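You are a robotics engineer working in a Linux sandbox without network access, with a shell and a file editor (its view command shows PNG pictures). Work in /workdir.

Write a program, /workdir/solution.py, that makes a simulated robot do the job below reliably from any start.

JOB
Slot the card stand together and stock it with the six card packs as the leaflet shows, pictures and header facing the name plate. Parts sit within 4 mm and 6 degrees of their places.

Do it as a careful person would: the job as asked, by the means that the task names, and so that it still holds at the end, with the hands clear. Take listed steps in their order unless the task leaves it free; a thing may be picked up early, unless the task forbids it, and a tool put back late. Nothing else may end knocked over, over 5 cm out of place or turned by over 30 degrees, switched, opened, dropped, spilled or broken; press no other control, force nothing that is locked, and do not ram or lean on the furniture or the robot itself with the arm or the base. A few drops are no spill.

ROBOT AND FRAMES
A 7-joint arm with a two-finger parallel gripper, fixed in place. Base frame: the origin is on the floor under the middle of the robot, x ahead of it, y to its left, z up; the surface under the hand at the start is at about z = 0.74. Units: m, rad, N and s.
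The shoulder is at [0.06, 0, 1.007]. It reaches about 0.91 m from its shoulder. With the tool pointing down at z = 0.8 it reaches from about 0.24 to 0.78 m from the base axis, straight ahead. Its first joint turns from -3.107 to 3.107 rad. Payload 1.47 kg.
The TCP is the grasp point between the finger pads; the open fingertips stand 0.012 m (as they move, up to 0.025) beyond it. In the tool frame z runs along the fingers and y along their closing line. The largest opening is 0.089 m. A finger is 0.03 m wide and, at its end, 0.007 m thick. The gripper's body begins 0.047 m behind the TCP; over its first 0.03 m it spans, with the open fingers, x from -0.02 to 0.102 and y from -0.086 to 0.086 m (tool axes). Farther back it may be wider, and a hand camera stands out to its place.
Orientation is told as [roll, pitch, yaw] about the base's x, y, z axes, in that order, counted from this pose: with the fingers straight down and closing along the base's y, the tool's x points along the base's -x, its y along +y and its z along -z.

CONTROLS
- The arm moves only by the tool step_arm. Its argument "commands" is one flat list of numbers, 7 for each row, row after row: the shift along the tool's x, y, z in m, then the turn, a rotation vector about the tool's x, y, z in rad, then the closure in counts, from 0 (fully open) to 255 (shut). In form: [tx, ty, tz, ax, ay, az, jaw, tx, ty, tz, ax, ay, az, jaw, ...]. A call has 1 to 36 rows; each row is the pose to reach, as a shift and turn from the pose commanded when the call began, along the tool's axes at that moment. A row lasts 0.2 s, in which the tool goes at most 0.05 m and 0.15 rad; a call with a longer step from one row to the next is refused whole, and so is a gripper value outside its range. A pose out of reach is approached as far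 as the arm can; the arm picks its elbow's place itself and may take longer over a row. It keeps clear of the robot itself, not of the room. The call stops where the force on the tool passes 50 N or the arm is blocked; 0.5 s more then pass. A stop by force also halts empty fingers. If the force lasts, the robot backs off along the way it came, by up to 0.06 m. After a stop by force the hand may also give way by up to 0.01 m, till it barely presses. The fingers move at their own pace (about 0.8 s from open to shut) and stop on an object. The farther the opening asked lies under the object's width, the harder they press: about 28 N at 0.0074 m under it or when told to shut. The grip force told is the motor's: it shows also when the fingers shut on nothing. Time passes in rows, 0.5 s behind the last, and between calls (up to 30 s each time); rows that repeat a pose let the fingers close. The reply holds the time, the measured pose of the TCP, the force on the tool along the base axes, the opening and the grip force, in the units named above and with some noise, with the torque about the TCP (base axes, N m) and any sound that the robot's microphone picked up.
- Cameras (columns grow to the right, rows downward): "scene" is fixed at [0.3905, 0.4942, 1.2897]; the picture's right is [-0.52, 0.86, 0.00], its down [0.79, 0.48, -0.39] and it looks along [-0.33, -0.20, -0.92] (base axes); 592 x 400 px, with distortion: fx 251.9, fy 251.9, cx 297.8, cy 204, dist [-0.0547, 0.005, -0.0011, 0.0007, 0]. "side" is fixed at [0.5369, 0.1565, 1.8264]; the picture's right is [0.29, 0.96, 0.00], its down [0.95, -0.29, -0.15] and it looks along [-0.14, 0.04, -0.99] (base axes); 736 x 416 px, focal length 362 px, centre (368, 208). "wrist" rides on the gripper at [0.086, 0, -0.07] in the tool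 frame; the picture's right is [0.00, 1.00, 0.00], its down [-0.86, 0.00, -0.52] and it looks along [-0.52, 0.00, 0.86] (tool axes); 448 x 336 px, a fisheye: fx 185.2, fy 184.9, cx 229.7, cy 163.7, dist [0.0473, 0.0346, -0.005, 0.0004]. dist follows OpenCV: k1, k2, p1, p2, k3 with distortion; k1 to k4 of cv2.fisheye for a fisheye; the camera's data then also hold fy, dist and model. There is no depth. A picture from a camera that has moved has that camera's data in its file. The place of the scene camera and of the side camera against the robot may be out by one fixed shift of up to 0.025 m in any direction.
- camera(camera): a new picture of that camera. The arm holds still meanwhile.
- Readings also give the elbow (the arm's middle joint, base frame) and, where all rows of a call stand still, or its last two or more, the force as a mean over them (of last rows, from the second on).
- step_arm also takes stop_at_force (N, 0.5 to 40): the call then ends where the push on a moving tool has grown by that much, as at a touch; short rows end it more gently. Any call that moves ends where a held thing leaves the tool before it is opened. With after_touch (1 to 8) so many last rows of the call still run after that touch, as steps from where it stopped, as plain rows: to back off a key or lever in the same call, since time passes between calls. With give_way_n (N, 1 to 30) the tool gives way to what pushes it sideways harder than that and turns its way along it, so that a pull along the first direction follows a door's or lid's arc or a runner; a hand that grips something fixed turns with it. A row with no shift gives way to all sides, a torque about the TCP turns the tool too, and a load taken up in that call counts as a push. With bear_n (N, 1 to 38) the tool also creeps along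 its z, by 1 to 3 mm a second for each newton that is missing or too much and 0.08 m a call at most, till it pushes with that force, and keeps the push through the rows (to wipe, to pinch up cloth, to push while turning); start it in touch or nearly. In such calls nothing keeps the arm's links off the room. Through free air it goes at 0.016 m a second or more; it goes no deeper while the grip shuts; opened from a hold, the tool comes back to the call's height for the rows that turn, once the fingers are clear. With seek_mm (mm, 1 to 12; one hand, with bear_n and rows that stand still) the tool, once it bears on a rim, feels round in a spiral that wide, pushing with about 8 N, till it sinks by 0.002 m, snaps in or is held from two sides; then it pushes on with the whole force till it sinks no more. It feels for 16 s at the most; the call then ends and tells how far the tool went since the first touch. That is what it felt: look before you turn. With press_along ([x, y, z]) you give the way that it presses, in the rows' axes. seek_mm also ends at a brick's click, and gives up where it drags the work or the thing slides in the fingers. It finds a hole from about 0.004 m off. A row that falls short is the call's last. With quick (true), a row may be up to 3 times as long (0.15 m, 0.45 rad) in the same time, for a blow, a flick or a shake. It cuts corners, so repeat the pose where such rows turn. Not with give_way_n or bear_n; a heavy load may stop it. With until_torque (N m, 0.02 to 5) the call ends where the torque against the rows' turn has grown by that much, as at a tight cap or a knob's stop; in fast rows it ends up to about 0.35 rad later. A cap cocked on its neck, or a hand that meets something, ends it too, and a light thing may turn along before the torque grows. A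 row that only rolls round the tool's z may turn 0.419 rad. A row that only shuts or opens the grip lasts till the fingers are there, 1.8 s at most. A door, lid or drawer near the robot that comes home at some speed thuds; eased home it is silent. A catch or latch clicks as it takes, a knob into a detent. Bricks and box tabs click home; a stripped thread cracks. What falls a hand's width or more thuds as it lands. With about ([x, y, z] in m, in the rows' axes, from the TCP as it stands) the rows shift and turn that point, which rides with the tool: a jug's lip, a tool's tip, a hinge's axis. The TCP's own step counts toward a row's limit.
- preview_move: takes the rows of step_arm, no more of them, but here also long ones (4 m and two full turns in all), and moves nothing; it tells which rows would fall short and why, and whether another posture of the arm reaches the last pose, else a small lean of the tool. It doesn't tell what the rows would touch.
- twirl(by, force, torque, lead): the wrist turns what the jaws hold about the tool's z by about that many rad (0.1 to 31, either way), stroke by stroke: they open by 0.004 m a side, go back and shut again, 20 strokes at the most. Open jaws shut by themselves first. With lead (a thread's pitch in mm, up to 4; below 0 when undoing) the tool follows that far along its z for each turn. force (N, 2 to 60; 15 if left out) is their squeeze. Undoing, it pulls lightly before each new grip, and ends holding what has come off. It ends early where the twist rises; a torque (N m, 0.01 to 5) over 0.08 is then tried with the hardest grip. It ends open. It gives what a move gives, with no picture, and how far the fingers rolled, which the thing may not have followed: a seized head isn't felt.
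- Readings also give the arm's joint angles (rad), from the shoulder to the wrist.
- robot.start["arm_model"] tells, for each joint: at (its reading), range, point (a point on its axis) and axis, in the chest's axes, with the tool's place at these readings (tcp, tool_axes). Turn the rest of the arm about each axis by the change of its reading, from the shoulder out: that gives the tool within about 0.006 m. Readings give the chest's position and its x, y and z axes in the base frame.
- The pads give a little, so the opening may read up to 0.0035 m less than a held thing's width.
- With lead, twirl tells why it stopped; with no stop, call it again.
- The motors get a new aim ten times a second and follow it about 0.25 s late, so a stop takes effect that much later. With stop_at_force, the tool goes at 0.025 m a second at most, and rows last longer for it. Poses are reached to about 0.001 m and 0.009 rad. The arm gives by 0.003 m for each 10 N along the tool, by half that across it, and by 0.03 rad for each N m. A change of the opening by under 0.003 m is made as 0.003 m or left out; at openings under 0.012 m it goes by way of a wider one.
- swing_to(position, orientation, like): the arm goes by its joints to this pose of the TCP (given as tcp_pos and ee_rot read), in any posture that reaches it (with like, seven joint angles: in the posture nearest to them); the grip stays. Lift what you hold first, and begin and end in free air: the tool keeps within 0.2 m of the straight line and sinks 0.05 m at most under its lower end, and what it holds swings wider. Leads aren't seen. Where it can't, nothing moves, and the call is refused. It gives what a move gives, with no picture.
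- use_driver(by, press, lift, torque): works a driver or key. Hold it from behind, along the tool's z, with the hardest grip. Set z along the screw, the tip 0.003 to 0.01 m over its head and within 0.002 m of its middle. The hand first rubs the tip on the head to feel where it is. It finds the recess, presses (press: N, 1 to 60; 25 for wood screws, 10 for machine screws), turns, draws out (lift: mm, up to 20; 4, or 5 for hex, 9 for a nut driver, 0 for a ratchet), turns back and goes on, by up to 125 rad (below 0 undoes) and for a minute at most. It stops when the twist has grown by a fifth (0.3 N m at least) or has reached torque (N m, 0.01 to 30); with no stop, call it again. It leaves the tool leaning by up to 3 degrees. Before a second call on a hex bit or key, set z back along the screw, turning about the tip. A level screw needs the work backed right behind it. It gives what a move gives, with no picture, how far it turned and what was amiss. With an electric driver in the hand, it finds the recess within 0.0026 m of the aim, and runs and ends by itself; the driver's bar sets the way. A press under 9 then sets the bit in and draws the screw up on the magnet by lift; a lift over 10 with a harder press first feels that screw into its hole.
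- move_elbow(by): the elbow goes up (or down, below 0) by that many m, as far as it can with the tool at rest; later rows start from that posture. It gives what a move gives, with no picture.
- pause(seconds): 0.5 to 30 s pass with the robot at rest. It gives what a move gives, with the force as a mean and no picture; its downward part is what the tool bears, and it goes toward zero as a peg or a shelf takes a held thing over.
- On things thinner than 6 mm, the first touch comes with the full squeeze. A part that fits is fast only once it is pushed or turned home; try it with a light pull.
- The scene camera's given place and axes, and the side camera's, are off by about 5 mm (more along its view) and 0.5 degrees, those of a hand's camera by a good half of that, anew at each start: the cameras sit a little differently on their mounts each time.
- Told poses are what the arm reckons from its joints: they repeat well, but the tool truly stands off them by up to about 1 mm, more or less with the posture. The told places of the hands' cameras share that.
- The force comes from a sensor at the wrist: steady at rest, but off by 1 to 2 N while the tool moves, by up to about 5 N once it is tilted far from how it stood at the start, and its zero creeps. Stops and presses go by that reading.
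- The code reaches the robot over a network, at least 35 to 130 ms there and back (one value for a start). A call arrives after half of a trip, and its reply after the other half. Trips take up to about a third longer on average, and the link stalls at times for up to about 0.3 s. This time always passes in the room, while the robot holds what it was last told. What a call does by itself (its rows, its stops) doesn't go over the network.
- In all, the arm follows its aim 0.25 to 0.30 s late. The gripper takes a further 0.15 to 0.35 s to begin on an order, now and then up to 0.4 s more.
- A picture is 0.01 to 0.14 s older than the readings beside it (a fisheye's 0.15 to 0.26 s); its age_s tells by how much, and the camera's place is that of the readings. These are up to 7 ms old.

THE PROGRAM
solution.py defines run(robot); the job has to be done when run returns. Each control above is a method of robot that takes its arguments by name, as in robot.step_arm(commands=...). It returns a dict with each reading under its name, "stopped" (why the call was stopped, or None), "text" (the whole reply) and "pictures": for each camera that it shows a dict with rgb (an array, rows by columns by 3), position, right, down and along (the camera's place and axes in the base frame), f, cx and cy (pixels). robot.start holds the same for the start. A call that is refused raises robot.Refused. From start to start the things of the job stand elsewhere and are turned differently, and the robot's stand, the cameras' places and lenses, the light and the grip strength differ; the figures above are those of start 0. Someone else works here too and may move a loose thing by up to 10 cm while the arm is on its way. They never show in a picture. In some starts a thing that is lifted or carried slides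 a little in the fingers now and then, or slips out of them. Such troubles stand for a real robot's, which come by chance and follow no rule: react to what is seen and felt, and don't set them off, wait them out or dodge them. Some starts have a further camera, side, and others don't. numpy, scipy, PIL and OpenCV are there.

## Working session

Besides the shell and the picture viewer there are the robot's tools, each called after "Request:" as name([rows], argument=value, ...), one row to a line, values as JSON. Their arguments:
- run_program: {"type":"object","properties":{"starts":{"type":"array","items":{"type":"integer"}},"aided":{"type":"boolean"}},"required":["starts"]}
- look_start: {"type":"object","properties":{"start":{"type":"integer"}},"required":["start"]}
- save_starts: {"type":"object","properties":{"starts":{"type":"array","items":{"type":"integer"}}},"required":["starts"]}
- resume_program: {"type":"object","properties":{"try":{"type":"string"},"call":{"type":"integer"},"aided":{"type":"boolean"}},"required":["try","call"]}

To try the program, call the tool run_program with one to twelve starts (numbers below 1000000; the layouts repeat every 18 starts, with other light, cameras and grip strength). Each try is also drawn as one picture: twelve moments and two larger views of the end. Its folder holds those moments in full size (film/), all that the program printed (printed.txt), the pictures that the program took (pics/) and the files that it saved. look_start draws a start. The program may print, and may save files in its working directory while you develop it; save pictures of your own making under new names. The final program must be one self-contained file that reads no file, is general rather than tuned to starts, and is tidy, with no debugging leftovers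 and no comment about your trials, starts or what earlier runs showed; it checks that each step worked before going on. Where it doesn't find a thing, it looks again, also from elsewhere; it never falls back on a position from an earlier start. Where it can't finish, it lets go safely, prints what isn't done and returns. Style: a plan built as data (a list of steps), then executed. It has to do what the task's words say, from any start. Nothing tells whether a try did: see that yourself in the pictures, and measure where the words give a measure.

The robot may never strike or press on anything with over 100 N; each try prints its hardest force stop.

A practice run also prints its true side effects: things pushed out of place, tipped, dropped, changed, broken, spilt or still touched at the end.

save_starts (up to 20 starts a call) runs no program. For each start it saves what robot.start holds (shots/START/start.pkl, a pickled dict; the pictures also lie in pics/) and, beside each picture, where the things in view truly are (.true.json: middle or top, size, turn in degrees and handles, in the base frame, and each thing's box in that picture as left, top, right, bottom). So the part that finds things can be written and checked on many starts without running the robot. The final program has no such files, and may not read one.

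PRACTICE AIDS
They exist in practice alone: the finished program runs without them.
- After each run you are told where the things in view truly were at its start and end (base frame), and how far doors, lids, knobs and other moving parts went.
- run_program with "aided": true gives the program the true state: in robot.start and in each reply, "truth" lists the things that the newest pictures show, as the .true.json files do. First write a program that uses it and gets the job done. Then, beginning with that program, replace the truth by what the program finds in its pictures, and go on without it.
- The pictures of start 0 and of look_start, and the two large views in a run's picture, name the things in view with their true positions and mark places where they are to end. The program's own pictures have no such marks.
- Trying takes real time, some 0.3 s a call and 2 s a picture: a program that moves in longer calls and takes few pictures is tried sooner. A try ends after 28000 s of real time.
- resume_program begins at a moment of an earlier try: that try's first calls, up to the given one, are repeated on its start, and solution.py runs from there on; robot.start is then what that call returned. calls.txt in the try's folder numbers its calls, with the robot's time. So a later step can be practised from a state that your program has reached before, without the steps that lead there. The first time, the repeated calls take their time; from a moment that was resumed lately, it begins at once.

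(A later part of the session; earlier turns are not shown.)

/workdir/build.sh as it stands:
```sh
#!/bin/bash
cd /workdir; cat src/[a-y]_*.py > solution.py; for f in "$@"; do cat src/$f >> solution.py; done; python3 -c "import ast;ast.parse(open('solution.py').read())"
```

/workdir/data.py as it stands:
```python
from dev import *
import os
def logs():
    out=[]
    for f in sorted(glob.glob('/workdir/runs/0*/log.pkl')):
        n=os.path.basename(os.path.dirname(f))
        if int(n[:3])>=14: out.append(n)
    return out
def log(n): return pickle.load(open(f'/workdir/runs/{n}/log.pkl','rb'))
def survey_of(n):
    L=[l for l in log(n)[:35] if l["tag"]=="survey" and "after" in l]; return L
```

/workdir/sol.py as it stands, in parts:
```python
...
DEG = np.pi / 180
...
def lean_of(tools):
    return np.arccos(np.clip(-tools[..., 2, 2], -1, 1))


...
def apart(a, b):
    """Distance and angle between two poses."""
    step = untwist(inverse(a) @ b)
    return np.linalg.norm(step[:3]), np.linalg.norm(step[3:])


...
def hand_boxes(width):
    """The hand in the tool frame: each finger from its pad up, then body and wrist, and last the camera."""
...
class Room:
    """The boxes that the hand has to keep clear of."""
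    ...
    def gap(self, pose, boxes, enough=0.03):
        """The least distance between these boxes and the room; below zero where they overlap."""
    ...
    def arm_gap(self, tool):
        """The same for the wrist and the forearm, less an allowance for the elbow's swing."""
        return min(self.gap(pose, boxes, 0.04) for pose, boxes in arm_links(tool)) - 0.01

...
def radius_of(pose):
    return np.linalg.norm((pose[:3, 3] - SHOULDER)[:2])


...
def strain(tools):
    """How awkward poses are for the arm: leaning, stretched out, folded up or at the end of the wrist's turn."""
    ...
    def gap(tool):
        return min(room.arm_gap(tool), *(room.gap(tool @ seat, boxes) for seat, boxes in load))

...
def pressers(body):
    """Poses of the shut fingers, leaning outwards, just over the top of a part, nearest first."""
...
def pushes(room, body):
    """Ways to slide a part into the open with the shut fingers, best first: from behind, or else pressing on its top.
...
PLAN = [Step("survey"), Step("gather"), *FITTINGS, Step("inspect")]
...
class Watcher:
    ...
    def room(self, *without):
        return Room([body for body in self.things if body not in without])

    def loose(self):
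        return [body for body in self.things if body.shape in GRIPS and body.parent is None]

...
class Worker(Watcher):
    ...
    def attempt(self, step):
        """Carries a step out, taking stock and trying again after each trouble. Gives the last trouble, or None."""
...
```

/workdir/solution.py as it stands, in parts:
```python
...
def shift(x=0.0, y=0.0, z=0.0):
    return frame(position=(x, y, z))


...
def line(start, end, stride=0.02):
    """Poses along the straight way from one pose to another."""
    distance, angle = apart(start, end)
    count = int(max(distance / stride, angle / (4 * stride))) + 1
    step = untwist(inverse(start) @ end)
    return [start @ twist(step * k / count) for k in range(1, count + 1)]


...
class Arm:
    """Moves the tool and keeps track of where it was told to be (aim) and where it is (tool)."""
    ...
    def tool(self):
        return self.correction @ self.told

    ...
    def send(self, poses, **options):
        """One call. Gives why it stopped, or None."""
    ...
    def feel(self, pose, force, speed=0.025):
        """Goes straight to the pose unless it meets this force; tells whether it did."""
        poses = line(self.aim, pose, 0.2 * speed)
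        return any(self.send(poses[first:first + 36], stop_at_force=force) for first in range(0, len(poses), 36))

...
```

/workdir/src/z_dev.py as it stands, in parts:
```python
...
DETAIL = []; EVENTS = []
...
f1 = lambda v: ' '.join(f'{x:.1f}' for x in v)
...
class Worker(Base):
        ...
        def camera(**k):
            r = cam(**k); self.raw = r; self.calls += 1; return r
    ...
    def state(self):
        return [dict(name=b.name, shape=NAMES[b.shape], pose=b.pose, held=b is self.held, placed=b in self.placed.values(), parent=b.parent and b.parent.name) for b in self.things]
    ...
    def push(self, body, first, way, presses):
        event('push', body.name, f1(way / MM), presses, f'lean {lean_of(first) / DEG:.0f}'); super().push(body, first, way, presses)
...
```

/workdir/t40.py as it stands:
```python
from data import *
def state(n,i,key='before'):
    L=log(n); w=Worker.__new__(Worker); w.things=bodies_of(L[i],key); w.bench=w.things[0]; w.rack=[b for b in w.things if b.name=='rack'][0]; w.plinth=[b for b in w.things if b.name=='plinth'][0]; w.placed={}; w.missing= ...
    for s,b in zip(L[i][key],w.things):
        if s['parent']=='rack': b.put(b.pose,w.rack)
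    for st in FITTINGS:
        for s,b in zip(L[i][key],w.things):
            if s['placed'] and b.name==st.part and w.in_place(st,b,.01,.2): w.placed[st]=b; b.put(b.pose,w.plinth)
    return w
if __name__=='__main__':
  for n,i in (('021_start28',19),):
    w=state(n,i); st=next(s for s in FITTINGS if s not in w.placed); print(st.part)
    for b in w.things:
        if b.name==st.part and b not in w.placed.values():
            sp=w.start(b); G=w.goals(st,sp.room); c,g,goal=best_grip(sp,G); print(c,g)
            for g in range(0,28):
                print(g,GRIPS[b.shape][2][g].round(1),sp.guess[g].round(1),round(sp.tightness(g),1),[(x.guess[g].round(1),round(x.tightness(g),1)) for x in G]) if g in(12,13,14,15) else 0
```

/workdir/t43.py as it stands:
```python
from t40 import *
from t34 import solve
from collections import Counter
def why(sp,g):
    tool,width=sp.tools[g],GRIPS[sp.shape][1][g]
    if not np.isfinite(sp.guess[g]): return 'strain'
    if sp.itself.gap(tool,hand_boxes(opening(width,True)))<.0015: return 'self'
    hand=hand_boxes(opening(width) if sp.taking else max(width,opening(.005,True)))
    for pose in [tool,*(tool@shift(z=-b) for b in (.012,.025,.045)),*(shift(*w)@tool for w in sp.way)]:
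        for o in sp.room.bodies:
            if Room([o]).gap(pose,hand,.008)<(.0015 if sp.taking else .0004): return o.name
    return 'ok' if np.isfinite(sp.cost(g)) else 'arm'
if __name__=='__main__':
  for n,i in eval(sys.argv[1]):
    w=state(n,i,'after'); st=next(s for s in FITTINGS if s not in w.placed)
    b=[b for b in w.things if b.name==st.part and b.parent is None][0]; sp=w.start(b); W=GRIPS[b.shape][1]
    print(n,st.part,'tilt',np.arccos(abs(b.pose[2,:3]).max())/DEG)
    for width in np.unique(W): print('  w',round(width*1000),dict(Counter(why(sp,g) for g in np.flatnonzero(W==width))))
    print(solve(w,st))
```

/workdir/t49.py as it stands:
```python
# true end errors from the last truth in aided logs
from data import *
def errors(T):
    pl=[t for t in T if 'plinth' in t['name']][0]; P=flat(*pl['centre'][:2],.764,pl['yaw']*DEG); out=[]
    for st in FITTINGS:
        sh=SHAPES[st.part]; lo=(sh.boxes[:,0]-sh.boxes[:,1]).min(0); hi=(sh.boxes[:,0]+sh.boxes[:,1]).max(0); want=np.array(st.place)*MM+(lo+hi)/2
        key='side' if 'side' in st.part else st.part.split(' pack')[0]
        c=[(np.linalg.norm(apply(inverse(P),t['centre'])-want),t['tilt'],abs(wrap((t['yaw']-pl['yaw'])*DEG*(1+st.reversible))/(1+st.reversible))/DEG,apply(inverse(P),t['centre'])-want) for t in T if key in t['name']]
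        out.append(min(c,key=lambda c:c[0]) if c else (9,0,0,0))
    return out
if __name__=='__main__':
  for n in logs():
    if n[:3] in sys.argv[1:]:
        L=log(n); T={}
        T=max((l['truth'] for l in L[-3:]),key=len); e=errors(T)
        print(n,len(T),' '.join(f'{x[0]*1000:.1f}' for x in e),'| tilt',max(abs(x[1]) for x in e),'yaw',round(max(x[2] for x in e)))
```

Request:
run_program(starts=[79,74,80,81], aided=true)

```text
start 79: the program ran to its end; ended at 756 s after 366 calls; force stops 0; side effects: none; picture: runs/030_start79/film.png
truly, at the start (base frame, m): stand plinth middle [0.486, 0.253, 0.755], turned -41.0 degrees; stepped side middle [0.39, 0.484, 0.824], turned -137.0 degrees; stepped side middle [0.435, 0.527, 0.824], turned -137.0 degrees; low rail middle [0.291, 0.39, 0.771], turned -47.0 degrees; tall rail middle [0.323, 0.421, 0.788], turned -47.0 degrees; tall rail middle [0.356, 0.452, 0.788], turned -47.0 degrees; header panel middle [0.472, 0.562, 0.814], turned -47.0 degrees; divided shelf middle [0.78, 0.165, 0.772], turned -47.0 degrees; strawberry card pack middle [0.863, 0.063, 0.784], turned 7.0 degrees; strawberry card pack middle [0.634, 0.015, 0.784], turned -52.0 degrees; divided shelf middle [0.91, 0.187, 0.772], turned -93.0 degrees; sunflower card pack middle [0.696, 0.067, 0.784], turned 43.0 degrees; sunflower card pack middle [0.676, 0.145, 0.784], turned -143.0 degrees; divided shelf middle [0.604, 0.38, 0.772], turned 91.0 degrees; rose card pack middle [0.685, -0.096, 0.784], turned 124.0 degrees; rose card pack middle [0.741, -0.053, 0.784], turned 55.0 degrees
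truly, at the end (base frame, m): stand plinth middle [0.486, 0.253, 0.755], turned -41.0 degrees; stepped side middle [0.425, 0.307, 0.825], turned -41.0 degrees; stepped side middle [0.547, 0.2, 0.825], turned -41.0 degrees; low rail middle [0.452, 0.214, 0.786], turned 139.0 degrees; tall rail middle [0.475, 0.24, 0.803], turned 139.0 degrees; tall rail middle [0.498, 0.266, 0.837], turned 139.0 degrees; header panel middle [0.521, 0.293, 0.897], turned -41.0 degrees; divided shelf middle [0.509, 0.279, 0.864], turned -41.0 degrees; strawberry card pack middle [0.495, 0.198, 0.813], turned -42.0 degrees; strawberry card pack middle [0.43, 0.255, 0.813], turned -41.0 degrees; divided shelf middle [0.464, 0.227, 0.796], turned -42.0 degrees; sunflower card pack middle [0.454, 0.282, 0.847], turned -42.0 degrees; sunflower card pack middle [0.519, 0.224, 0.847], turned -41.0 degrees; divided shelf middle [0.487, 0.253, 0.83], turned 139.0 degrees; rose card pack middle [0.477, 0.307, 0.881], turned -42.0 degrees; rose card pack middle [0.541, 0.25, 0.881], turned -41.0 degrees
The stand is built and stocked.
move shelf aside w4 lean 45>45; t92 #13 TROUBLE the part slipped out of the fingers shelf z0.937; lose shelf; move shelf aside w4 lean 45>45; move strawberry pack aside w20 lean 25>25 | worst 2.2

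start 74: the program ran to its end; ended at 990 s after 438 calls; force stops 0; side effects: none; picture: runs/030_start74/film.png
truly, at the start (base frame, m): stand plinth middle [0.53, 0.276, 0.755], turned -45.0 degrees; stepped side middle [0.365, 0.464, 0.824], turned -135.0 degrees; stepped side middle [0.409, 0.508, 0.824], turned -135.0 degrees; low rail middle [0.269, 0.368, 0.771], turned -45.0 degrees; tall rail middle [0.301, 0.4, 0.788], turned -45.0 degrees; tall rail middle [0.332, 0.431, 0.788], turned -45.0 degrees; header panel middle [0.445, 0.544, 0.814], turned -45.0 degrees; divided shelf middle [0.764, 0.156, 0.772], turned -45.0 degrees; strawberry card pack middle [0.758, -0.031, 0.784], turned 110.0 degrees; strawberry card pack middle [0.731, -0.146, 0.75], turned -157.0 degrees; divided shelf middle [0.802, 0.035, 0.772], turned 145.0 degrees; sunflower card pack middle [0.887, 0.194, 0.784], turned -26.0 degrees; sunflower card pack middle [0.632, -0.038, 0.784], turned -79.0 degrees; divided shelf middle [0.629, 0.375, 0.772], turned -45.0 degrees; rose card pack middle [0.672, 0.148, 0.784], turned -42.0 degrees; rose card pack middle [0.692, 0.035, 0.784], turned 120.0 degrees
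truly, at the end (base frame, m): stand plinth middle [0.53, 0.276, 0.755], turned -45.0 degrees; stepped side middle [0.473, 0.334, 0.825], turned -45.0 degrees; stepped side middle [0.588, 0.219, 0.825], turned -45.0 degrees; low rail middle [0.494, 0.239, 0.786], turned 135.0 degrees; tall rail middle [0.519, 0.264, 0.803], turned 135.0 degrees; tall rail middle [0.543, 0.289, 0.837], turned 135.0 degrees; header panel middle [0.568, 0.314, 0.897], turned -45.0 degrees; divided shelf middle [0.556, 0.302, 0.864], turned -45.0 degrees; strawberry card pack middle [0.536, 0.22, 0.813], turned -45.0 degrees; strawberry card pack middle [0.475, 0.281, 0.813], turned -45.0 degrees; divided shelf middle [0.531, 0.277, 0.83], turned 135.0 degrees; sunflower card pack middle [0.499, 0.307, 0.847], turned -45.0 degrees; sunflower card pack middle [0.559, 0.247, 0.847], turned -43.0 degrees; divided shelf middle [0.507, 0.252, 0.796], turned 135.0 degrees; rose card pack middle [0.525, 0.331, 0.881], turned -45.0 degrees; rose card pack middle [0.587, 0.27, 0.881], turned -45.0 degrees
The stand is built and stocked.
move sunflower pack aside w20 lean 45>45; move rose pack aside w20 lean 0>0; t615 #75 TROUBLE the part slipped out of the fingers sunflower pack z1.008; lose sunflower pack; read turned sunflower pack; move sunflower pack aside w20 lean 25>65; t741 #87 TROUBLE the part slipped out of the fingers sunflower pack z0.919; lose sunflower pack; move strawberry pack aside w76 lean 0>0; lose strawberry pack; t786 #91 TROUBLE the strawberry pack is not where it was None z0.811; move strawberry pack aside w76 lean 15>15; move strawberry pack aside w76 lean 28>62 | worst 1.7

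start 80: the program ran to its end; ended at 826 s after 409 calls; force stops 0; side effects: none; picture: runs/030_start80/film.png
truly, at the start (base frame, m): stand plinth middle [0.448, 0.146, 0.755], turned 78.0 degrees; stepped side middle [0.33, 0.358, 0.824], turned -135.0 degrees; stepped side middle [0.374, 0.402, 0.824], turned -135.0 degrees; low rail middle [0.233, 0.262, 0.771], turned -45.0 degrees; tall rail middle [0.265, 0.293, 0.788], turned -45.0 degrees; tall rail middle [0.297, 0.325, 0.788], turned -45.0 degrees; header panel middle [0.41, 0.438, 0.814], turned -45.0 degrees; divided shelf middle [0.728, 0.049, 0.772], turned -45.0 degrees; strawberry card pack middle [0.804, -0.071, 0.784], turned 41.0 degrees; strawberry card pack middle [0.766, -0.183, 0.753], turned 75.0 degrees; divided shelf middle [0.861, 0.091, 0.772], turned -148.0 degrees; sunflower card pack middle [0.718, -0.039, 0.784], turned -42.0 degrees; sunflower card pack middle [0.577, -0.03, 0.784], turned 32.0 degrees; divided shelf middle [0.594, 0.269, 0.772], turned -45.0 degrees; rose card pack middle [0.636, 0.042, 0.784], turned -42.0 degrees; rose card pack middle [0.653, -0.088, 0.784], turned 95.0 degrees
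truly, at the end (base frame, m): stand plinth middle [0.448, 0.146, 0.755], turned 78.0 degrees; stepped side middle [0.431, 0.067, 0.825], turned 78.0 degrees; stepped side middle [0.465, 0.225, 0.825], turned 78.0 degrees; low rail middle [0.499, 0.135, 0.786], turned -102.0 degrees; tall rail middle [0.465, 0.142, 0.803], turned 78.0 degrees; tall rail middle [0.431, 0.15, 0.837], turned -102.0 degrees; header panel middle [0.397, 0.157, 0.897], turned 78.0 degrees; divided shelf middle [0.413, 0.155, 0.864], turned 78.0 degrees; strawberry card pack middle [0.494, 0.181, 0.813], turned 78.0 degrees; strawberry card pack middle [0.475, 0.097, 0.813], turned 78.0 degrees; divided shelf middle [0.482, 0.139, 0.796], turned 78.0 degrees; sunflower card pack middle [0.459, 0.189, 0.847], turned 78.0 degrees; sunflower card pack middle [0.44, 0.105, 0.847], turned 78.0 degrees; divided shelf middle [0.448, 0.147, 0.83], turned 78.0 degrees; rose card pack middle [0.405, 0.112, 0.881], turned 78.0 degrees; rose card pack middle [0.424, 0.196, 0.881], turned 78.0 degrees
The stand is built and stocked.
t330 #46 TROUBLE the part slipped out of the fingers shelf z0.841; lose shelf; t366 #50 TROUBLE the fingers missed the shelf shelf z0.816; lose shelf; move shelf aside w29 lean 35>35; move strawberry pack aside w76 lean 52>35; read turned strawberry pack; move strawberry pack aside w76 lean 25>65 | worst 2.6

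start 81: the program ran to its end; ended at 609 s after 319 calls; force stops 0; side effects: none; picture: runs/030_start81/film.png
truly, at the start (base frame, m): stand plinth middle [0.486, 0.257, 0.755], turned 54.0 degrees; stepped side middle [0.307, 0.453, 0.824], turned -131.0 degrees; stepped side middle [0.348, 0.5, 0.824], turned -131.0 degrees; low rail middle [0.218, 0.35, 0.771], turned -41.0 degrees; tall rail middle [0.248, 0.384, 0.788], turned -41.0 degrees; tall rail middle [0.277, 0.418, 0.788], turned -41.0 degrees; header panel middle [0.382, 0.539, 0.814], turned -41.0 degrees; divided shelf middle [0.727, 0.174, 0.772], turned -41.0 degrees; strawberry card pack middle [0.593, 0.111, 0.784], turned -38.0 degrees; strawberry card pack middle [0.676, 0.002, 0.784], turned 20.0 degrees; divided shelf middle [0.84, 0.242, 0.772], turned 23.0 degrees; sunflower card pack middle [0.723, 0.085, 0.784], turned -38.0 degrees; sunflower card pack middle [0.555, 0.049, 0.784], turned 62.0 degrees; divided shelf middle [0.565, 0.404, 0.772], turned -47.0 degrees; rose card pack middle [0.584, -0.031, 0.784], turned -49.0 degrees; rose card pack middle [0.771, 0.024, 0.784], turned -135.0 degrees
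truly, at the end (base frame, m): stand plinth middle [0.486, 0.257, 0.755], turned 54.0 degrees; stepped side middle [0.437, 0.192, 0.825], turned 54.0 degrees; stepped side middle [0.533, 0.323, 0.825], turned 54.0 degrees; low rail middle [0.528, 0.226, 0.786], turned -126.0 degrees; tall rail middle [0.499, 0.247, 0.803], turned -126.0 degrees; tall rail middle [0.471, 0.268, 0.837], turned -126.0 degrees; header panel middle [0.443, 0.288, 0.897], turned 54.0 degrees; divided shelf middle [0.458, 0.279, 0.864], turned 54.0 degrees; strawberry card pack middle [0.488, 0.202, 0.813], turned 53.0 degrees; strawberry card pack middle [0.538, 0.272, 0.813], turned 53.0 degrees; divided shelf middle [0.485, 0.258, 0.83], turned 54.0 degrees; sunflower card pack middle [0.46, 0.224, 0.847], turned 54.0 degrees; sunflower card pack middle [0.512, 0.293, 0.847], turned 53.0 degrees; divided shelf middle [0.513, 0.238, 0.796], turned -126.0 degrees; rose card pack middle [0.431, 0.244, 0.881], turned 54.0 degrees; rose card pack middle [0.484, 0.313, 0.881], turned 54.0 degrees
The stand is built and stocked.
move shelf aside w29 lean 35>35; review shelf redo [] | worst 1.9
```

```bash
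cd /workdir && grep -n "TROUBLE the part slipped" -B6 -A32 runs/030_start80/detail.txt | cut -c1-190 | head -60; echo ------; grep -n "review shelf" -B12 -A2 runs/030_start81/detail.txt | cut -c1-190; python t49.py 030_start79 030_start74 030_start80 030_start81 2>&1 | tail -12 | cut -c1-220
```

```text
83-move shelf final w4 lean 15>15
84-44 t322 take shelf 0.97/104 d[-0.5 0.1 0.1 -0.0 -0.0 -0.0] hand[-2.0 0.0 2.0] right side:0.65
85-  feel False 0.2 0.1 0.4 0.3 0.1 0.1 | -0.4 0.2 0.0
86-45 t327 take shelf 0.98/222 d[0.0 0.4 -0.3 0.4 0.1 -0.0] hand[-2.6 0.8 2.5] 
87-  feel False 0.5 0.4 0.2 -0.0 -0.4 0.2 | 0.0 0.4 -0.3
88-  >> 329.8 ['stopped in row 1: the held thing left the tool; the commanded pose is now the measured one'] stopped in row 1: the held thing left the tool; the commanded pose is now the mea
89:** t330 #46 TROUBLE the part slipped out of the fingers shelf z0.841
90-   at ['attempt', 'install', 'advance', 'shift_part', 'shift_part', 'put', 'go', 'follow', 'send']
91-** lose shelf
92-  feel False -0.0 -0.1 0.2 0.0 0.0 0.0 | -0.5 0.0 -0.2
93-adjust 3 #49 1.5 -0.4 -2.5 -0.4 0.3 0.0 rack:0.99 low :0.89 tall:0.88 tall:0.97 left:0.68 righ:0.87 head:0.86 plin:0.97 stra:0.93 stra:0.92 sunf:0.94 sunf:0.96 rose:0.99 rose:0.93 shel:0.
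94-  find shelf True 3 0.96/282 1s [593.6 267.2 747.1   0.4  -0.1 -45.1]
95-adjust 3 #49 1.5 -0.4 -2.5 -0.4 0.3 0.0 rack:0.99 low :0.90 tall:0.88 tall:0.98 left:0.70 righ:0.88 head:0.87 plin:0.97 stra:0.93 stra:0.92 sunf:0.95 sunf:0.96 rose:0.99 rose:0.93 shel:0.
96-move shelf final w4 lean 15>15
97-49 t361 take shelf 0.97/101 d[0.6 0.3 0.1 0.0 0.0 0.0] hand[-1.7 -1.0 1.6] right side:0.64
98-  feel False 0.5 -0.2 -0.1 0.1 0.2 -0.1 | -0.2 0.2 0.2
99-** t366 #50 TROUBLE the fingers missed the shelf shelf z0.816
100-   at ['attempt', 'install', 'advance', 'shift_part', 'shift_part', 'take']
101-** lose shelf
102-  feel False 0.1 -0.5 0.3 0.1 0.0 -0.1 | -0.3 0.3 -0.1
103-adjust 3 #53 1.5 -0.4 -2.5 -0.4 0.3 0.0 rack:0.99 low :0.87 tall:0.89 tall:0.91 left:0.85 righ:0.84 head:0.82 plin:0.95 stra:0.93 stra:0.98 sunf:0.96 sunf:0.97 rose:0.97 rose:0.92 shel:0
104-  find shelf True 3 0.97/226 1s [654.7 212.7 746.7  -0.2  -0.4 135.1]
105-adjust 3 #53 1.5 -0.4 -2.5 -0.4 0.3 0.0 rack:0.99 low :0.88 tall:0.89 tall:0.91 left:0.86 righ:0.84 head:0.82 plin:0.96 stra:0.92 stra:0.98 sunf:0.97 sunf:0.97 rose:0.97 rose:0.92 shel:0
106-move shelf final w4 lean 0>0
107-53 t398 take shelf 0.98/105 d[-0.0 -0.7 0.0 -0.0 -0.1 0.0] hand[-1.3 -0.6 0.0] 
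108-  feel False 0.1 0.3 0.3 0.0 0.0 -0.1 | 0.0 0.0 0.3
109-54 t403 take shelf 0.98/196 d[0.0 0.9 1.8 -0.1 0.0 -0.1] hand[-0.9 -0.9 -0.0] 
110-  feel False 0.4 0.2 -0.0 0.1 0.0 -0.1 | -0.2 0.4 0.0
111-55 t412 measure_load shelf 0.97/195 d[0.1 0.3 0.5 0.0 0.0 0.0] hand[-0.6 0.4 0.6] 
112-  feel False -0.3 -0.4 0.0 0.0 0.0 -0.1 | -0.1 0.5 0.2
113-56 t416 measure_load shelf 0.97/196 d[-0.0 0.1 -0.0 0.1 -0.0 -0.0] hand[-0.4 0.6 1.1] right side:0.70
114-  feel False 0.2 -0.5 -0.3 0.1 0.2 0.1 | 1.4 0.3 0.5
115-  feel True 0.2 -0.7 -2.6 -0.0 0.0 0.1 | 0.6 -0.2 1.2
116-57 t424 put shelf 0.89/86 d[-0.4 -0.1 0.2 0.1 0.1 -0.1] hand[-0.4 0.7 0.8] 
117-** move shelf aside w29 lean 35>35
118-58 t445 take shelf 0.99/154 d[-1.3 1.4 0.1 -0.0 -0.0 0.1] hand[-0.3 0.9 0.8] 
119-  feel False 0.4 -0.1 -0.3 -0.1 -0.2 0.1 | -0.1 0.4 0.1
120-59 t450 take shelf 0.98/114 d[0.9 -0.1 0.4 0.0 -0.3 -0.2] hand[0.0 0.0 0.0] 
121-  feel False -0.2 0.3 0.5 0.2 -0.1 0.0 | -0.2 0.5 -0.2
------
74-39 t295 take shelf 0.96/111 d[0.2 0.2 0.1 0.0 0.0 -0.1] hand[-1.2 -0.9 1.1] low rail:0.33
75-  feel False -0.6 0.1 0.4 0.1 0.3 -0.1 | -0.4 0.0 -0.5
76-40 t300 take shelf 0.98/163 d[0.1 -0.3 0.0 -0.2 0.2 0.1] hand[-1.0 -1.3 1.4] low rail:0.42
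77-  feel False -0.1 0.0 0.1 -0.3 -0.1 -0.0 | -0.3 -0.1 -0.7
78-41 t308 measure_load shelf 0.99/230 d[0.0 -0.7 0.8 -0.1 -0.0 -0.0] hand[-0.8 0.4 0.2] 
79-  feel False -0.4 0.1 0.4 0.1 0.2 0.0 | -0.1 -0.1 -0.2
80-42 t312 measure_load shelf 0.91/230 d[-0.2 0.0 -0.1 -0.2 -0.1 -0.1] hand[-1.2 -0.0 -0.3] 
81-  feel False 0.3 -0.4 0.2 -0.1 0.2 0.1 | 0.3 -0.6 -0.4
82-  feel True -0.8 -0.5 -5.9 0.2 -0.1 0.0 | -0.2 0.1 0.3
83-43 t320 put shelf 0.48/81 d[-0.2 0.4 1.0 0.2 0.1 -0.3] hand[-0.8 0.1 -0.1] 
84-adjust 3 #47 -1.1 0.7 2.5 -0.1 0.1 0.2 rack:0.99 low :0.94 tall:0.92 tall:0.76 left:0.70 righ:0.88 head:0.95 plin:0.93 stra:0.96 stra:0.94 sunf:0.97 sunf:0.96 rose:0.90 rose:0.91 shel:0.8
85-adjust 3 #47 -1.1 0.7 2.5 -0.1 0.1 0.2 rack:0.99 low :0.94 tall:0.91 tall:0.77 left:0.68 righ:0.89 head:0.95 plin:0.94 stra:0.97 stra:0.93 sunf:0.97 sunf:0.96 rose:0.93 rose:0.91 shel:0.8
86:** review shelf redo []
87-move shelf final w4 lean 15>15
88-47 t344 take shelf 0.96/95 d[-1.4 1.3 0.0 0.0 0.1 -0.1] hand[1.3 -2.5 1.4] 
```

```bash
cd /workdir && cat > src/z_drag.py <<'E'

def run(robot):
    w = Worker(robot)
    try:
        w.attempt(PLAN[0])
        for _ in range(2):
            body = max((b for b in w.loose() if b.name == 'shelf'), key=lambda b: radius_of(b.pose))
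            before = body.pose
            p = next((p for p in pushes(w.room(body), body) if p[3] and lean_of(p[1]) > 40 * DEG and radius_of(p[0].pose) < radius_of(before) - 0.03), None)
            if p is None: print('no drag'); break
            w.push(body, *p[1:])
            print('way', p[2].round(3), 'moved', (body.pose - before)[:3, 3].round(3), 'turn', round(apart(before, body.pose)[1] / DEG))
    except Exception: print(traceback.format_exc()[-900:])
    finally:
        print('; '.join(EVENTS)[:1500]); pickle.dump(w.log, open('log.pkl', 'wb')); open('detail.txt', 'w').write('\n'.join(DETAIL))
E
./build.sh z_dev.py z_drag.py && python -c "import solution"
```

```text
(no output)
```

Request:
run_program(starts=[71,81], aided=true)

```text
start 71: the program ran to its end; ended at 46 s after 22 calls; force stops 0; side effects: none; picture: runs/031_start71/film.png
truly, at the start (base frame, m): stand plinth middle [0.554, 0.123, 0.755], turned 143.0 degrees; stepped side middle [0.393, 0.348, 0.824], turned -133.0 degrees; stepped side middle [0.436, 0.393, 0.824], turned -133.0 degrees; low rail middle [0.3, 0.249, 0.771], turned -43.0 degrees; tall rail middle [0.331, 0.282, 0.788], turned -43.0 degrees; tall rail middle [0.361, 0.315, 0.788], turned -43.0 degrees; header panel middle [0.471, 0.431, 0.814], turned -43.0 degrees; divided shelf middle [0.801, 0.051, 0.772], turned -43.0 degrees; strawberry card pack middle [0.684, -0.015, 0.784], turned -128.0 degrees; strawberry card pack middle [0.79, -0.157, 0.784], turned -145.0 degrees; divided shelf middle [0.926, 0.04, 0.772], turned 116.0 degrees; sunflower card pack middle [0.766, -0.02, 0.784], turned -12.0 degrees; sunflower card pack middle [0.62, -0.053, 0.784], turned -47.0 degrees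; divided shelf middle [0.634, 0.251, 0.772], turned 133.0 degrees; rose card pack middle [0.762, -0.117, 0.784], turned -137.0 degrees; rose card pack middle [0.68, -0.111, 0.784], turned 30.0 degrees
truly, at the end (base frame, m): stand plinth middle [0.554, 0.123, 0.755], turned 143.0 degrees; stepped side middle [0.393, 0.348, 0.824], turned -133.0 degrees; stepped side middle [0.436, 0.393, 0.824], turned -133.0 degrees; low rail middle [0.3, 0.249, 0.771], turned -43.0 degrees; tall rail middle [0.331, 0.282, 0.788], turned -43.0 degrees; tall rail middle [0.361, 0.315, 0.788], turned -43.0 degrees; header panel middle [0.471, 0.431, 0.814], turned -43.0 degrees; divided shelf middle [0.801, 0.051, 0.772], turned -43.0 degrees; strawberry card pack middle [0.684, -0.015, 0.784], turned -128.0 degrees; strawberry card pack middle [0.79, -0.157, 0.784], turned -145.0 degrees; divided shelf middle [0.926, 0.04, 0.772], turned 116.0 degrees; sunflower card pack middle [0.766, -0.02, 0.784], turned -12.0 degrees; sunflower card pack middle [0.62, -0.053, 0.784], turned -47.0 degrees; divided shelf middle [0.634, 0.251, 0.772], turned 133.0 degrees; rose card pack middle [0.762, -0.117, 0.784], turned -137.0 degrees; rose card pack middle [0.68, -0.111, 0.784], turned 30.0 degrees
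no drag

start 81: the program ran to its end; ended at 49 s after 26 calls; force stops 0; side effects: none; picture: runs/031_start81/film.png
truly, at the start (base frame, m): stand plinth middle [0.486, 0.257, 0.755], turned 54.0 degrees; stepped side middle [0.307, 0.453, 0.824], turned -131.0 degrees; stepped side middle [0.348, 0.5, 0.824], turned -131.0 degrees; low rail middle [0.218, 0.35, 0.771], turned -41.0 degrees; tall rail middle [0.248, 0.384, 0.788], turned -41.0 degrees; tall rail middle [0.277, 0.418, 0.788], turned -41.0 degrees; header panel middle [0.382, 0.539, 0.814], turned -41.0 degrees; divided shelf middle [0.727, 0.174, 0.772], turned -41.0 degrees; strawberry card pack middle [0.593, 0.111, 0.784], turned -38.0 degrees; strawberry card pack middle [0.676, 0.002, 0.784], turned 20.0 degrees; divided shelf middle [0.84, 0.242, 0.772], turned 23.0 degrees; sunflower card pack middle [0.723, 0.085, 0.784], turned -38.0 degrees; sunflower card pack middle [0.555, 0.049, 0.784], turned 62.0 degrees; divided shelf middle [0.565, 0.404, 0.772], turned -47.0 degrees; rose card pack middle [0.584, -0.031, 0.784], turned -49.0 degrees; rose card pack middle [0.771, 0.024, 0.784], turned -135.0 degrees
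truly, at the end (base frame, m): stand plinth middle [0.486, 0.257, 0.755], turned 54.0 degrees; stepped side middle [0.307, 0.453, 0.824], turned -131.0 degrees; stepped side middle [0.348, 0.5, 0.824], turned -131.0 degrees; low rail middle [0.218, 0.35, 0.771], turned -41.0 degrees; tall rail middle [0.248, 0.384, 0.788], turned -41.0 degrees; tall rail middle [0.277, 0.418, 0.788], turned -41.0 degrees; header panel middle [0.382, 0.539, 0.814], turned -41.0 degrees; divided shelf middle [0.727, 0.174, 0.772], turned -41.0 degrees; strawberry card pack middle [0.593, 0.111, 0.784], turned -38.0 degrees; strawberry card pack middle [0.676, 0.002, 0.784], turned 20.0 degrees; divided shelf middle [0.84, 0.242, 0.772], turned 23.0 degrees; sunflower card pack middle [0.723, 0.085, 0.784], turned -38.0 degrees; sunflower card pack middle [0.555, 0.049, 0.784], turned 62.0 degrees; divided shelf middle [0.565, 0.404, 0.772], turned -47.0 degrees; rose card pack middle [0.584, -0.031, 0.784], turned -49.0 degrees; rose card pack middle [0.771, 0.024, 0.784], turned -135.0 degrees
no drag
```

```bash
cd /workdir && cat > t66.py <<'E'
from t43 import *
hand=hand_boxes(.004)
for n in ('031_start71','031_start81','030_start79','029_start76'):
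    L=log(n); i=max(k for k,l in enumerate(L[:30]) if l['tag']=='survey' and 'after' in l); w=state(n,i,'after')
    for b in sorted((b for b in w.loose() if b.name=='shelf'),key=lambda b:-radius_of(b.pose))[:2]:
        room=w.room(b); P=pressers(b)
        c=Counter((round(lean_of(T)/DEG),'strain' if not np.isfinite(strain(T)) else 'hand' if room.gap(T,hand)<.002 else 'arm' if room.arm_gap(T)<.002 else 'self' if Room([b]).gap(T,hand)<.002 else 'ok') for T in P)
        ps=list(pushes(room,b))
        print(n,round(radius_of(b.pose),2),dict(c)); print('   ',Counter((p[3],round(lean_of(p[1])/DEG),round(radius_of(p[0].pose)-radius_of(b.pose),2)) for p in ps))
E
python t66.py | cut -c1-420
```

```text
{'l': 626, 'r': 626, 'low': 558, 'tall': 582, 'head': 434, 'shelf': 1220, 'pack': 2224}
031_start71 0.87 {(35, 'ok'): 7, (45, 'ok'): 24, (57, 'hand'): 7, (35, 'strain'): 26, (57, 'arm'): 12, (57, 'ok'): 5, (45, 'strain'): 9, (57, 'strain'): 9}
    Counter({(True, 35, np.float64(-0.05)): 2, (True, 35, np.float64(-0.07)): 1, (True, 35, np.float64(-0.04)): 1, (True, 35, np.float64(-0.02)): 1, (True, 45, np.float64(-0.01)): 1, (True, 35, np.float64(-0.0)): 1, (True, 45, np.float64(0.01)): 1})
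031_start71 0.74 {(35, 'ok'): 27, (45, 'ok'): 26, (45, 'hand'): 10, (57, 'ok'): 25, (57, 'hand'): 11, (35, 'hand'): 9}
    Counter({(False, 30, np.float64(-0.05)): 2, (False, 15, np.float64(0.04)): 2, (False, 15, np.float64(0.05)): 2, (True, 35, np.float64(-0.05)): 2, (True, 35, np.float64(-0.0)): 2, (True, 35, np.float64(0.01)): 2, (True, 35, np.float64(0.04)): 2, (True, 35, np.float64(0.05)): 2, (False, 30, np.float64(-0.07)): 1, (False, 30, np.float64(-0.04)): 1, (False, 15, np.float64(0.03)): 1, (False, 15, np.float64(0.02)): 1, 
031_start81 0.82 {(35, 'ok'): 18, (45, 'hand'): 9, (57, 'hand'): 9, (45, 'ok'): 9, (57, 'arm'): 3, (57, 'ok'): 6, (35, 'strain'): 9, (45, 'strain'): 9, (57, 'strain'): 9}
    Counter({(True, 35, np.float64(0.05)): 2, (False, 30, np.float64(0.05)): 1, (True, 35, np.float64(-0.04)): 1, (True, 35, np.float64(-0.03)): 1})
031_start81 0.69 {(35, 'ok'): 18, (45, 'ok'): 16, (45, 'hand'): 11, (57, 'hand'): 15, (57, 'ok'): 12, (35, 'hand'): 9}
    Counter({(True, 35, np.float64(-0.05)): 2, (True, 35, np.float64(-0.02)): 2, (False, 30, np.float64(-0.01)): 1, (False, 15, np.float64(-0.03)): 1, (False, 15, np.float64(-0.04)): 1, (False, 15, np.float64(-0.05)): 1, (False, 0, np.float64(-0.0)): 1, (False, 30, np.float64(-0.02)): 1, (False, 0, np.float64(0.01)): 1, (False, 0, np.float64(0.03)): 1, (False, 0, np.float64(0.04)): 1, (False, 30, np.float64(-0.05)): 
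030_start79 0.87 {(35, 'hand'): 1, (35, 'strain'): 26, (45, 'hand'): 9, (57, 'hand'): 10, (45, 'ok'): 7, (57, 'arm'): 9, (45, 'strain'): 11, (57, 'strain'): 8}
    Counter({(True, 45, np.float64(-0.04)): 1, (True, 45, np.float64(-0.03)): 1, (True, 45, np.float64(-0.01)): 1, (True, 45, np.float64(0.0)): 1})
030_start79 0.74 {(35, 'hand'): 15, (45, 'hand'): 17, (57, 'hand'): 18, (35, 'ok'): 12, (45, 'ok'): 9, (57, 'ok'): 9, (45, 'self'): 1}
    Counter({(True, 35, np.float64(0.04)): 3, (False, 30, np.float64(-0.04)): 1, (False, 30, np.float64(-0.06)): 1, (False, 15, np.float64(0.02)): 1, (False, 15, np.float64(0.0)): 1, (False, 30, np.float64(-0.03)): 1, (False, 15, np.float64(0.01)): 1, (False, 15, np.float64(0.03)): 1, (False, 15, np.float64(0.04)): 1, (True, 35, np.float64(-0.04)): 1, (True, 35, np.float64(-0.06)): 1, (True, 35, np.float64(0.02)): 1,
029_start76 0.84 {(35, 'ok'): 15, (35, 'hand'): 3, (45, 'hand'): 9, (57, 'hand'): 9, (45, 'ok'): 9, (57, 'arm'): 9, (35, 'strain'): 9, (45, 'strain'): 9, (57, 'strain'): 9}
    Counter({(True, 35, np.float64(-0.03)): 1, (True, 35, np.float64(-0.01)): 1, (True, 35, np.float64(0.0)): 1, (True, 35, np.float64(0.02)): 1, (True, 35, np.float64(0.03)): 1})
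029_start76 0.72 {(35, 'hand'): 18, (45, 'hand'): 18, (57, 'hand'): 18, (35, 'ok'): 9, (45, 'ok'): 9, (57, 'ok'): 9}
    Counter({(True, 35, np.float64(-0.02)): 2, (False, 30, np.float64(-0.03)): 1, (False, 30, np.float64(-0.02)): 1, (False, 15, np.float64(0.0)): 1, (False, 15, np.float64(0.02)): 1, (False, 15, np.float64(0.03)): 1, (False, 15, np.float64(-0.02)): 1, (True, 35, np.float64(-0.03)): 1, (True, 35, np.float64(-0.04)): 1, (True, 35, np.float64(-0.05)): 1, (True, 35, np.float64(0.0)): 1, (True, 35, np.float64(0.02)): 1, 
```

```bash
cd /workdir && sed -i 's/ and lean_of(p\[1\]) > 40 \* DEG//' src/z_drag.py && ./build.sh z_dev.py z_drag.py && python -c "import solution"
```

```text
(no output)
```

Request:
run_program(starts=[71,79], aided=true)

```text
start 71: the program ran to its end; ended at 87 s after 30 calls; force stops 0; side effects: none; picture: runs/032_start71/film.png
truly, at the start (base frame, m): stand plinth middle [0.554, 0.123, 0.755], turned 143.0 degrees; stepped side middle [0.393, 0.348, 0.824], turned -133.0 degrees; stepped side middle [0.436, 0.393, 0.824], turned -133.0 degrees; low rail middle [0.3, 0.249, 0.771], turned -43.0 degrees; tall rail middle [0.331, 0.282, 0.788], turned -43.0 degrees; tall rail middle [0.361, 0.315, 0.788], turned -43.0 degrees; header panel middle [0.471, 0.431, 0.814], turned -43.0 degrees; divided shelf middle [0.801, 0.051, 0.772], turned -43.0 degrees; strawberry card pack middle [0.684, -0.015, 0.784], turned -128.0 degrees; strawberry card pack middle [0.79, -0.157, 0.784], turned -145.0 degrees; divided shelf middle [0.926, 0.04, 0.772], turned 116.0 degrees; sunflower card pack middle [0.766, -0.02, 0.784], turned -12.0 degrees; sunflower card pack middle [0.62, -0.053, 0.784], turned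 -47.0 degrees; divided shelf middle [0.634, 0.251, 0.772], turned 133.0 degrees; rose card pack middle [0.762, -0.117, 0.784], turned -137.0 degrees; rose card pack middle [0.68, -0.111, 0.784], turned 30.0 degrees
truly, at the end (base frame, m): stand plinth middle [0.554, 0.123, 0.755], turned 143.0 degrees; stepped side middle [0.393, 0.348, 0.824], turned -133.0 degrees; stepped side middle [0.436, 0.393, 0.824], turned -133.0 degrees; low rail middle [0.3, 0.249, 0.771], turned -43.0 degrees; tall rail middle [0.331, 0.282, 0.788], turned -43.0 degrees; tall rail middle [0.361, 0.315, 0.788], turned -43.0 degrees; header panel middle [0.471, 0.431, 0.814], turned -43.0 degrees; divided shelf middle [0.801, 0.051, 0.772], turned -43.0 degrees; strawberry card pack middle [0.684, -0.015, 0.784], turned -128.0 degrees; strawberry card pack middle [0.79, -0.157, 0.784], turned -145.0 degrees; divided shelf middle [0.921, 0.038, 0.772], turned 112.0 degrees; sunflower card pack middle [0.766, -0.02, 0.784], turned -12.0 degrees; sunflower card pack middle [0.62, -0.053, 0.784], turned -47.0 degrees; divided shelf middle [0.634, 0.251, 0.772], turned 133.0 degrees; rose card pack middle [0.762, -0.117, 0.784], turned -137.0 degrees; rose card pack middle [0.68, -0.111, 0.784], turned 30.0 degrees
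Traceback (most recent call last):
  File "solution.py", line 2174, in run
    w.push(body, *p[1:])
    ~~~~~~^^^^^^^^^^^^^^
  File "solution.py", line 2147, in push
    event('push', body.name, f1(way / MM), presses, f'lean {lean_of(first) / DEG:.0f}'); super().push(body, first, way, presses)
                                                                                         ~~~~~~~~~~~~^^^^^^^^^^^^^^^^^^^^^^^^^^^
  File "solution.py", line 1979, in push
    arm.move(shift(*0.01 * Z if presses else 0.003 * Z - 0.005 * unit(way)) @ arm.aim)
    ~~~~~~~~^^^^^^^^^^^^^^^^^^^^^^^^^^^^^^^^^^^^^^^^^^^^^^^^^^^^^^^^^^^^^^^^^^^^^^^^^^
  File "solution.py", line 1438, in move
    self.follow([pose], speed)
    ~~~~~~~~~~~^^^^^^^^^^^^^^^
  File "solution.py", line 1434, in follow
    raise Trouble(f"a move stopped: {stopped}")
<run_path>.Trouble: a move stopped: it fell short

push shelf -47.0 17.1 0.0 True lean 35

start 79: the program ran to its end; ended at 77 s after 28 calls; force stops 0; side effects: stand shelf2 is still touched; picture: runs/032_start79/film.png
truly, at the start (base frame, m): stand plinth middle [0.486, 0.253, 0.755], turned -41.0 degrees; stepped side middle [0.39, 0.484, 0.824], turned -137.0 degrees; stepped side middle [0.435, 0.527, 0.824], turned -137.0 degrees; low rail middle [0.291, 0.39, 0.771], turned -47.0 degrees; tall rail middle [0.323, 0.421, 0.788], turned -47.0 degrees; tall rail middle [0.356, 0.452, 0.788], turned -47.0 degrees; header panel middle [0.472, 0.562, 0.814], turned -47.0 degrees; divided shelf middle [0.78, 0.165, 0.772], turned -47.0 degrees; strawberry card pack middle [0.863, 0.063, 0.784], turned 7.0 degrees; strawberry card pack middle [0.634, 0.015, 0.784], turned -52.0 degrees; divided shelf middle [0.91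, 0.187, 0.772], turned -93.0 degrees; sunflower card pack middle [0.696, 0.067, 0.784], turned 43.0 degrees; sunflower card pack middle [0.676, 0.145, 0.784], turned -143.0 degrees; divided shelf middle [0.604, 0.38, 0.772], turned 91.0 degrees; rose card pack middle [0.685, -0.096, 0.784], turned 124.0 degrees; rose card pack middle [0.741, -0.053, 0.784], turned 55.0 degrees
truly, at the end (base frame, m): stand plinth middle [0.486, 0.253, 0.755], turned -41.0 degrees; stepped side middle [0.39, 0.484, 0.824], turned -137.0 degrees; stepped side middle [0.435, 0.527, 0.824], turned -137.0 degrees; low rail middle [0.291, 0.39, 0.771], turned -47.0 degrees; tall rail middle [0.323, 0.421, 0.788], turned -47.0 degrees; tall rail middle [0.356, 0.452, 0.788], turned -47.0 degrees; header panel middle [0.472, 0.562, 0.814], turned -47.0 degrees; divided shelf middle [0.78, 0.165, 0.772], turned -47.0 degrees; strawberry card pack middle [0.863, 0.063, 0.784], turned 7.0 degrees; strawberry card pack middle [0.634, 0.015, 0.784], turned -52.0 degrees; divided shelf middle [0.91, 0.187, 0.773], turned -93.0 degrees; sunflower card pack middle [0.696, 0.067, 0.784], turned 43.0 degrees; sunflower card pack middle [0.676, 0.145, 0.784], turned -143.0 degrees; divided shelf middle [0.604, 0.38, 0.772], turned 91.0 degrees; rose card pack middle [0.685, -0.096, 0.784], turned 124.0 degrees; rose card pack middle [0.741, -0.053, 0.784], turned 55.0 degrees
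Traceback (most recent call last):
  File "solution.py", line 2174, in run
    w.push(body, *p[1:])
    ~~~~~~^^^^^^^^^^^^^^
  File "solution.py", line 2147, in push
    event('push', body.name, f1(way / MM), presses, f'lean {lean_of(first) / DEG:.0f}'); super().push(body, first, way, presses)
                                                                                         ~~~~~~~~~~~~^^^^^^^^^^^^^^^^^^^^^^^^^^^
  File "solution.py", line 1975, in push
    arm.drag(way, 7)
    ~~~~~~~~^^^^^^^^
  File "solution.py", line 1448, in drag
    raise Trouble("the fingers found nothing to press on")
<run_path>.Trouble: the fingers found nothing to press on

push shelf -47.0 17.1 0.0 True lean 45
```

```bash
cd /workdir && tail -8 runs/032_start71/detail.txt | cut -c1-500; echo; tail -5 runs/032_start79/detail.txt | cut -c1-400
```

```text
  find shelf True 10 0.93/384 2s [801.8  51.1 748.   -0.1  -0.1 136.5]
  find shelf True 10 0.96/222 2s [926.7  40.  749.3   0.3   0.1 -64.1]
adjust 10 #11 -1.9 0.4 -3.2 -0.2 0.2 -0.5 rack:0.98 low :0.99 tall:0.96 tall:0.88 left:0.90 righ:0.89 head:0.96 plin:1.00 stra:0.98 stra:0.96 sunf:0.98 sunf:0.98 rose:0.98 rose:0.98 shel:0.99 shel:0.96 shel:0.97
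** push shelf -47.0 17.1 0.0 True lean 35
11 t79 push shelf 0.98/116 d[-0.9 0.6 -0.1 -0.0 -0.2 0.4] hand[1.7 -0.4 1.7] 
  feel False 0.0 1.1 -0.5 0.0 0.4 -0.1 | -0.2 0.5 -0.6
  >> 83.2 ["stopped in row 3: the force on the tool changed by as much as was asked; the commanded pose now lies on the row's line, as far along as the tool got"] stopped in row 3: the force on the tool changed by as much as was asked; the commanded pose now lies on the row's line, as far along as the tool got
  feel True 1.7 0.7 -2.3 -0.0 0.2 -0.1 | -1.3 0.5 0.8

adjust 10 #11 3.0 -0.8 -9.6 0.3 -0.1 0.0 rack:0.96 low :0.94 tall:0.90 tall:0.92 left:0.90 righ:0.93 head:0.95 plin:1.00 stra:0.97 stra:0.97 sunf:0.96 sunf:0.98 rose:0.98 rose:0.98 shel:0.98 shel:0.96 shel:0.98
** push shelf -47.0 17.1 0.0 True lean 45
11 t73 push shelf 0.97/59 d[0.1 0.4 0.0 -0.0 0.0 -0.0] hand[2.6 -0.6 2.6] 
  feel False -0.5 0.1 0.2 0.2 0.1 -0.3 | 1.6 1.0 1.4
  feel False 2.7 0.6 -2.1 0.1 0.3 -0.2 | 0.4 0.8 4.0
```

```bash
cd /workdir && cat > src/z_drag.py <<'E'

def drag(self, way, force):
    def truth():
        r = self.robot.camera(camera='wrist'); t = [x for x in r['truth'] if 'shelf' in str(x.get('name'))]
        return max(([round(v, 3) for v in x['middle']] for x in t), key=lambda m: m[0])
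    def show(tag): print(tag, (self.tool[:3, 3] * 1000).round(1), f1(self.reading['ft_force']), self.reading['stopped'] and self.reading['stopped'][:60])
    show('hover'); print(truth())
    print(self.feel(shift(z=-0.018) @ self.aim, 4)); show('touch')
    if MODE[0] == 'bear':
        for k in range(3):
            self.send(line(self.aim, shift(*way / 3) @ self.aim, 0.005), bear_n=force, press_along=(-self.aim[2, :3]).tolist()); show('bear')
    else:
        self.send([shift(z=-0.005) @ self.aim] * 2); show('press')
        for k in range(3):
            self.send(line(self.aim, shift(*way / 3) @ self.aim, 0.005)); show('go')
    print(truth()); self.send([shift(z=0.02) @ self.aim] * 2); show('up'); self.aim = self.tool
Arm.drag = drag
MODE = ['plain']
def run(robot):
    w = Worker(robot)
    try:
        w.attempt(PLAN[0])
        for MODE[0] in ('plain', 'bear'):
            body = max((b for b in w.loose() if b.name == 'shelf'), key=lambda b: radius_of(b.pose))
            before = body.pose
            p = next((p for p in pushes(w.room(body), body) if p[3] and radius_of(p[0].pose) < radius_of(before) - 0.02), None)
            if p is None: print('no drag'); break
            w.push(body, *p[1:])
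            print('way', p[2].round(3), 'moved', (body.pose - before)[:3, 3].round(3), 'turn', round(apart(before, body.pose)[1] / DEG))
    except Exception: print(traceback.format_exc()[-300:])
    finally:
        print('; '.join(EVENTS)[:1500]); pickle.dump(w.log, open('log.pkl', 'wb')); open('detail.txt', 'w').write('\n'.join(DETAIL))
E
./build.sh z_dev.py z_drag.py && python -c "
import solution
from data import *
print(log('032_start71')[-1]['truth'][0])"
```

```text
{'name': 'stand plinth', 'centre': [0.554, 0.123, 0.755], 'size': [0.21, 0.15, 0.018], 'yaw': 143.0, 'tilt': 0, 'foot_top_z': [0.746, 0.764]}
```

Request:
run_program(starts=[71], aided=true)

```text
start 71: the program ran to its end; ended at 76 s after 28 calls; force stops 0; side effects: none; picture: runs/033_start71/film.png
truly, at the start (base frame, m): stand plinth middle [0.554, 0.123, 0.755], turned 143.0 degrees; stepped side middle [0.393, 0.348, 0.824], turned -133.0 degrees; stepped side middle [0.436, 0.393, 0.824], turned -133.0 degrees; low rail middle [0.3, 0.249, 0.771], turned -43.0 degrees; tall rail middle [0.331, 0.282, 0.788], turned -43.0 degrees; tall rail middle [0.361, 0.315, 0.788], turned -43.0 degrees; header panel middle [0.471, 0.431, 0.814], turned -43.0 degrees; divided shelf middle [0.801, 0.051, 0.772], turned -43.0 degrees; strawberry card pack middle [0.684, -0.015, 0.784], turned -128.0 degrees; strawberry card pack middle [0.79, -0.157, 0.784], turned -145.0 degrees; divided shelf middle [0.926, 0.04, 0.772], turned 116.0 degrees; sunflower card pack middle [0.766, -0.02, 0.784], turned -12.0 degrees; sunflower card pack middle [0.62, -0.053, 0.784], turned -47.0 degrees; divided shelf middle [0.634, 0.251, 0.772], turned 133.0 degrees; rose card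 pack middle [0.762, -0.117, 0.784], turned -137.0 degrees; rose card pack middle [0.68, -0.111, 0.784], turned 30.0 degrees
truly, at the end (base frame, m): stand plinth middle [0.554, 0.123, 0.755], turned 143.0 degrees; stepped side middle [0.393, 0.348, 0.824], turned -133.0 degrees; stepped side middle [0.436, 0.393, 0.824], turned -133.0 degrees; low rail middle [0.3, 0.249, 0.771], turned -43.0 degrees; tall rail middle [0.331, 0.282, 0.788], turned -43.0 degrees; tall rail middle [0.361, 0.315, 0.788], turned -43.0 degrees; header panel middle [0.471, 0.431, 0.814], turned -43.0 degrees; divided shelf middle [0.801, 0.051, 0.772], turned -43.0 degrees; strawberry card pack middle [0.684, -0.015, 0.784], turned -128.0 degrees; strawberry card pack middle [0.79, -0.157, 0.784], turned -145.0 degrees; divided shelf middle [0.926, 0.04, 0.772], turned 116.0 degrees; sunflower card pack middle [0.766, -0.02, 0.784], turned -12.0 degrees; sunflower card pack middle [0.62, -0.053, 0.784], turned -47.0 degrees; divided shelf middle [0.634, 0.251, 0.772], turned 133.0 degrees; rose card pack middle [0.762, -0.117, 0.784], turned -137.0 degrees; rose card pack middle [0.68, -0.111, 0.784], turned 30.0 degrees
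hover [888.3 102.5 786.6] -0.2 0.3 0.3 None
e 2168, in truth
    return max(([round(v, 3) for v in x['middle']] for x in t), key=lambda m: m[0])
  File "solution.py", line 2168, in <genexpr>
    return max(([round(v, 3) for v in x['middle']] for x in t), key=lambda m: m[0])
                                      ~^^^^^^^^^^
KeyError: 'middle'

push shelf -47.0 17.1 0.0 True lean 35
```

```bash
cd /workdir && sed -i "s/x\['middle'\]/x['centre']/" src/z_drag.py && ./build.sh z_dev.py z_drag.py
```

```text
(no output)
```

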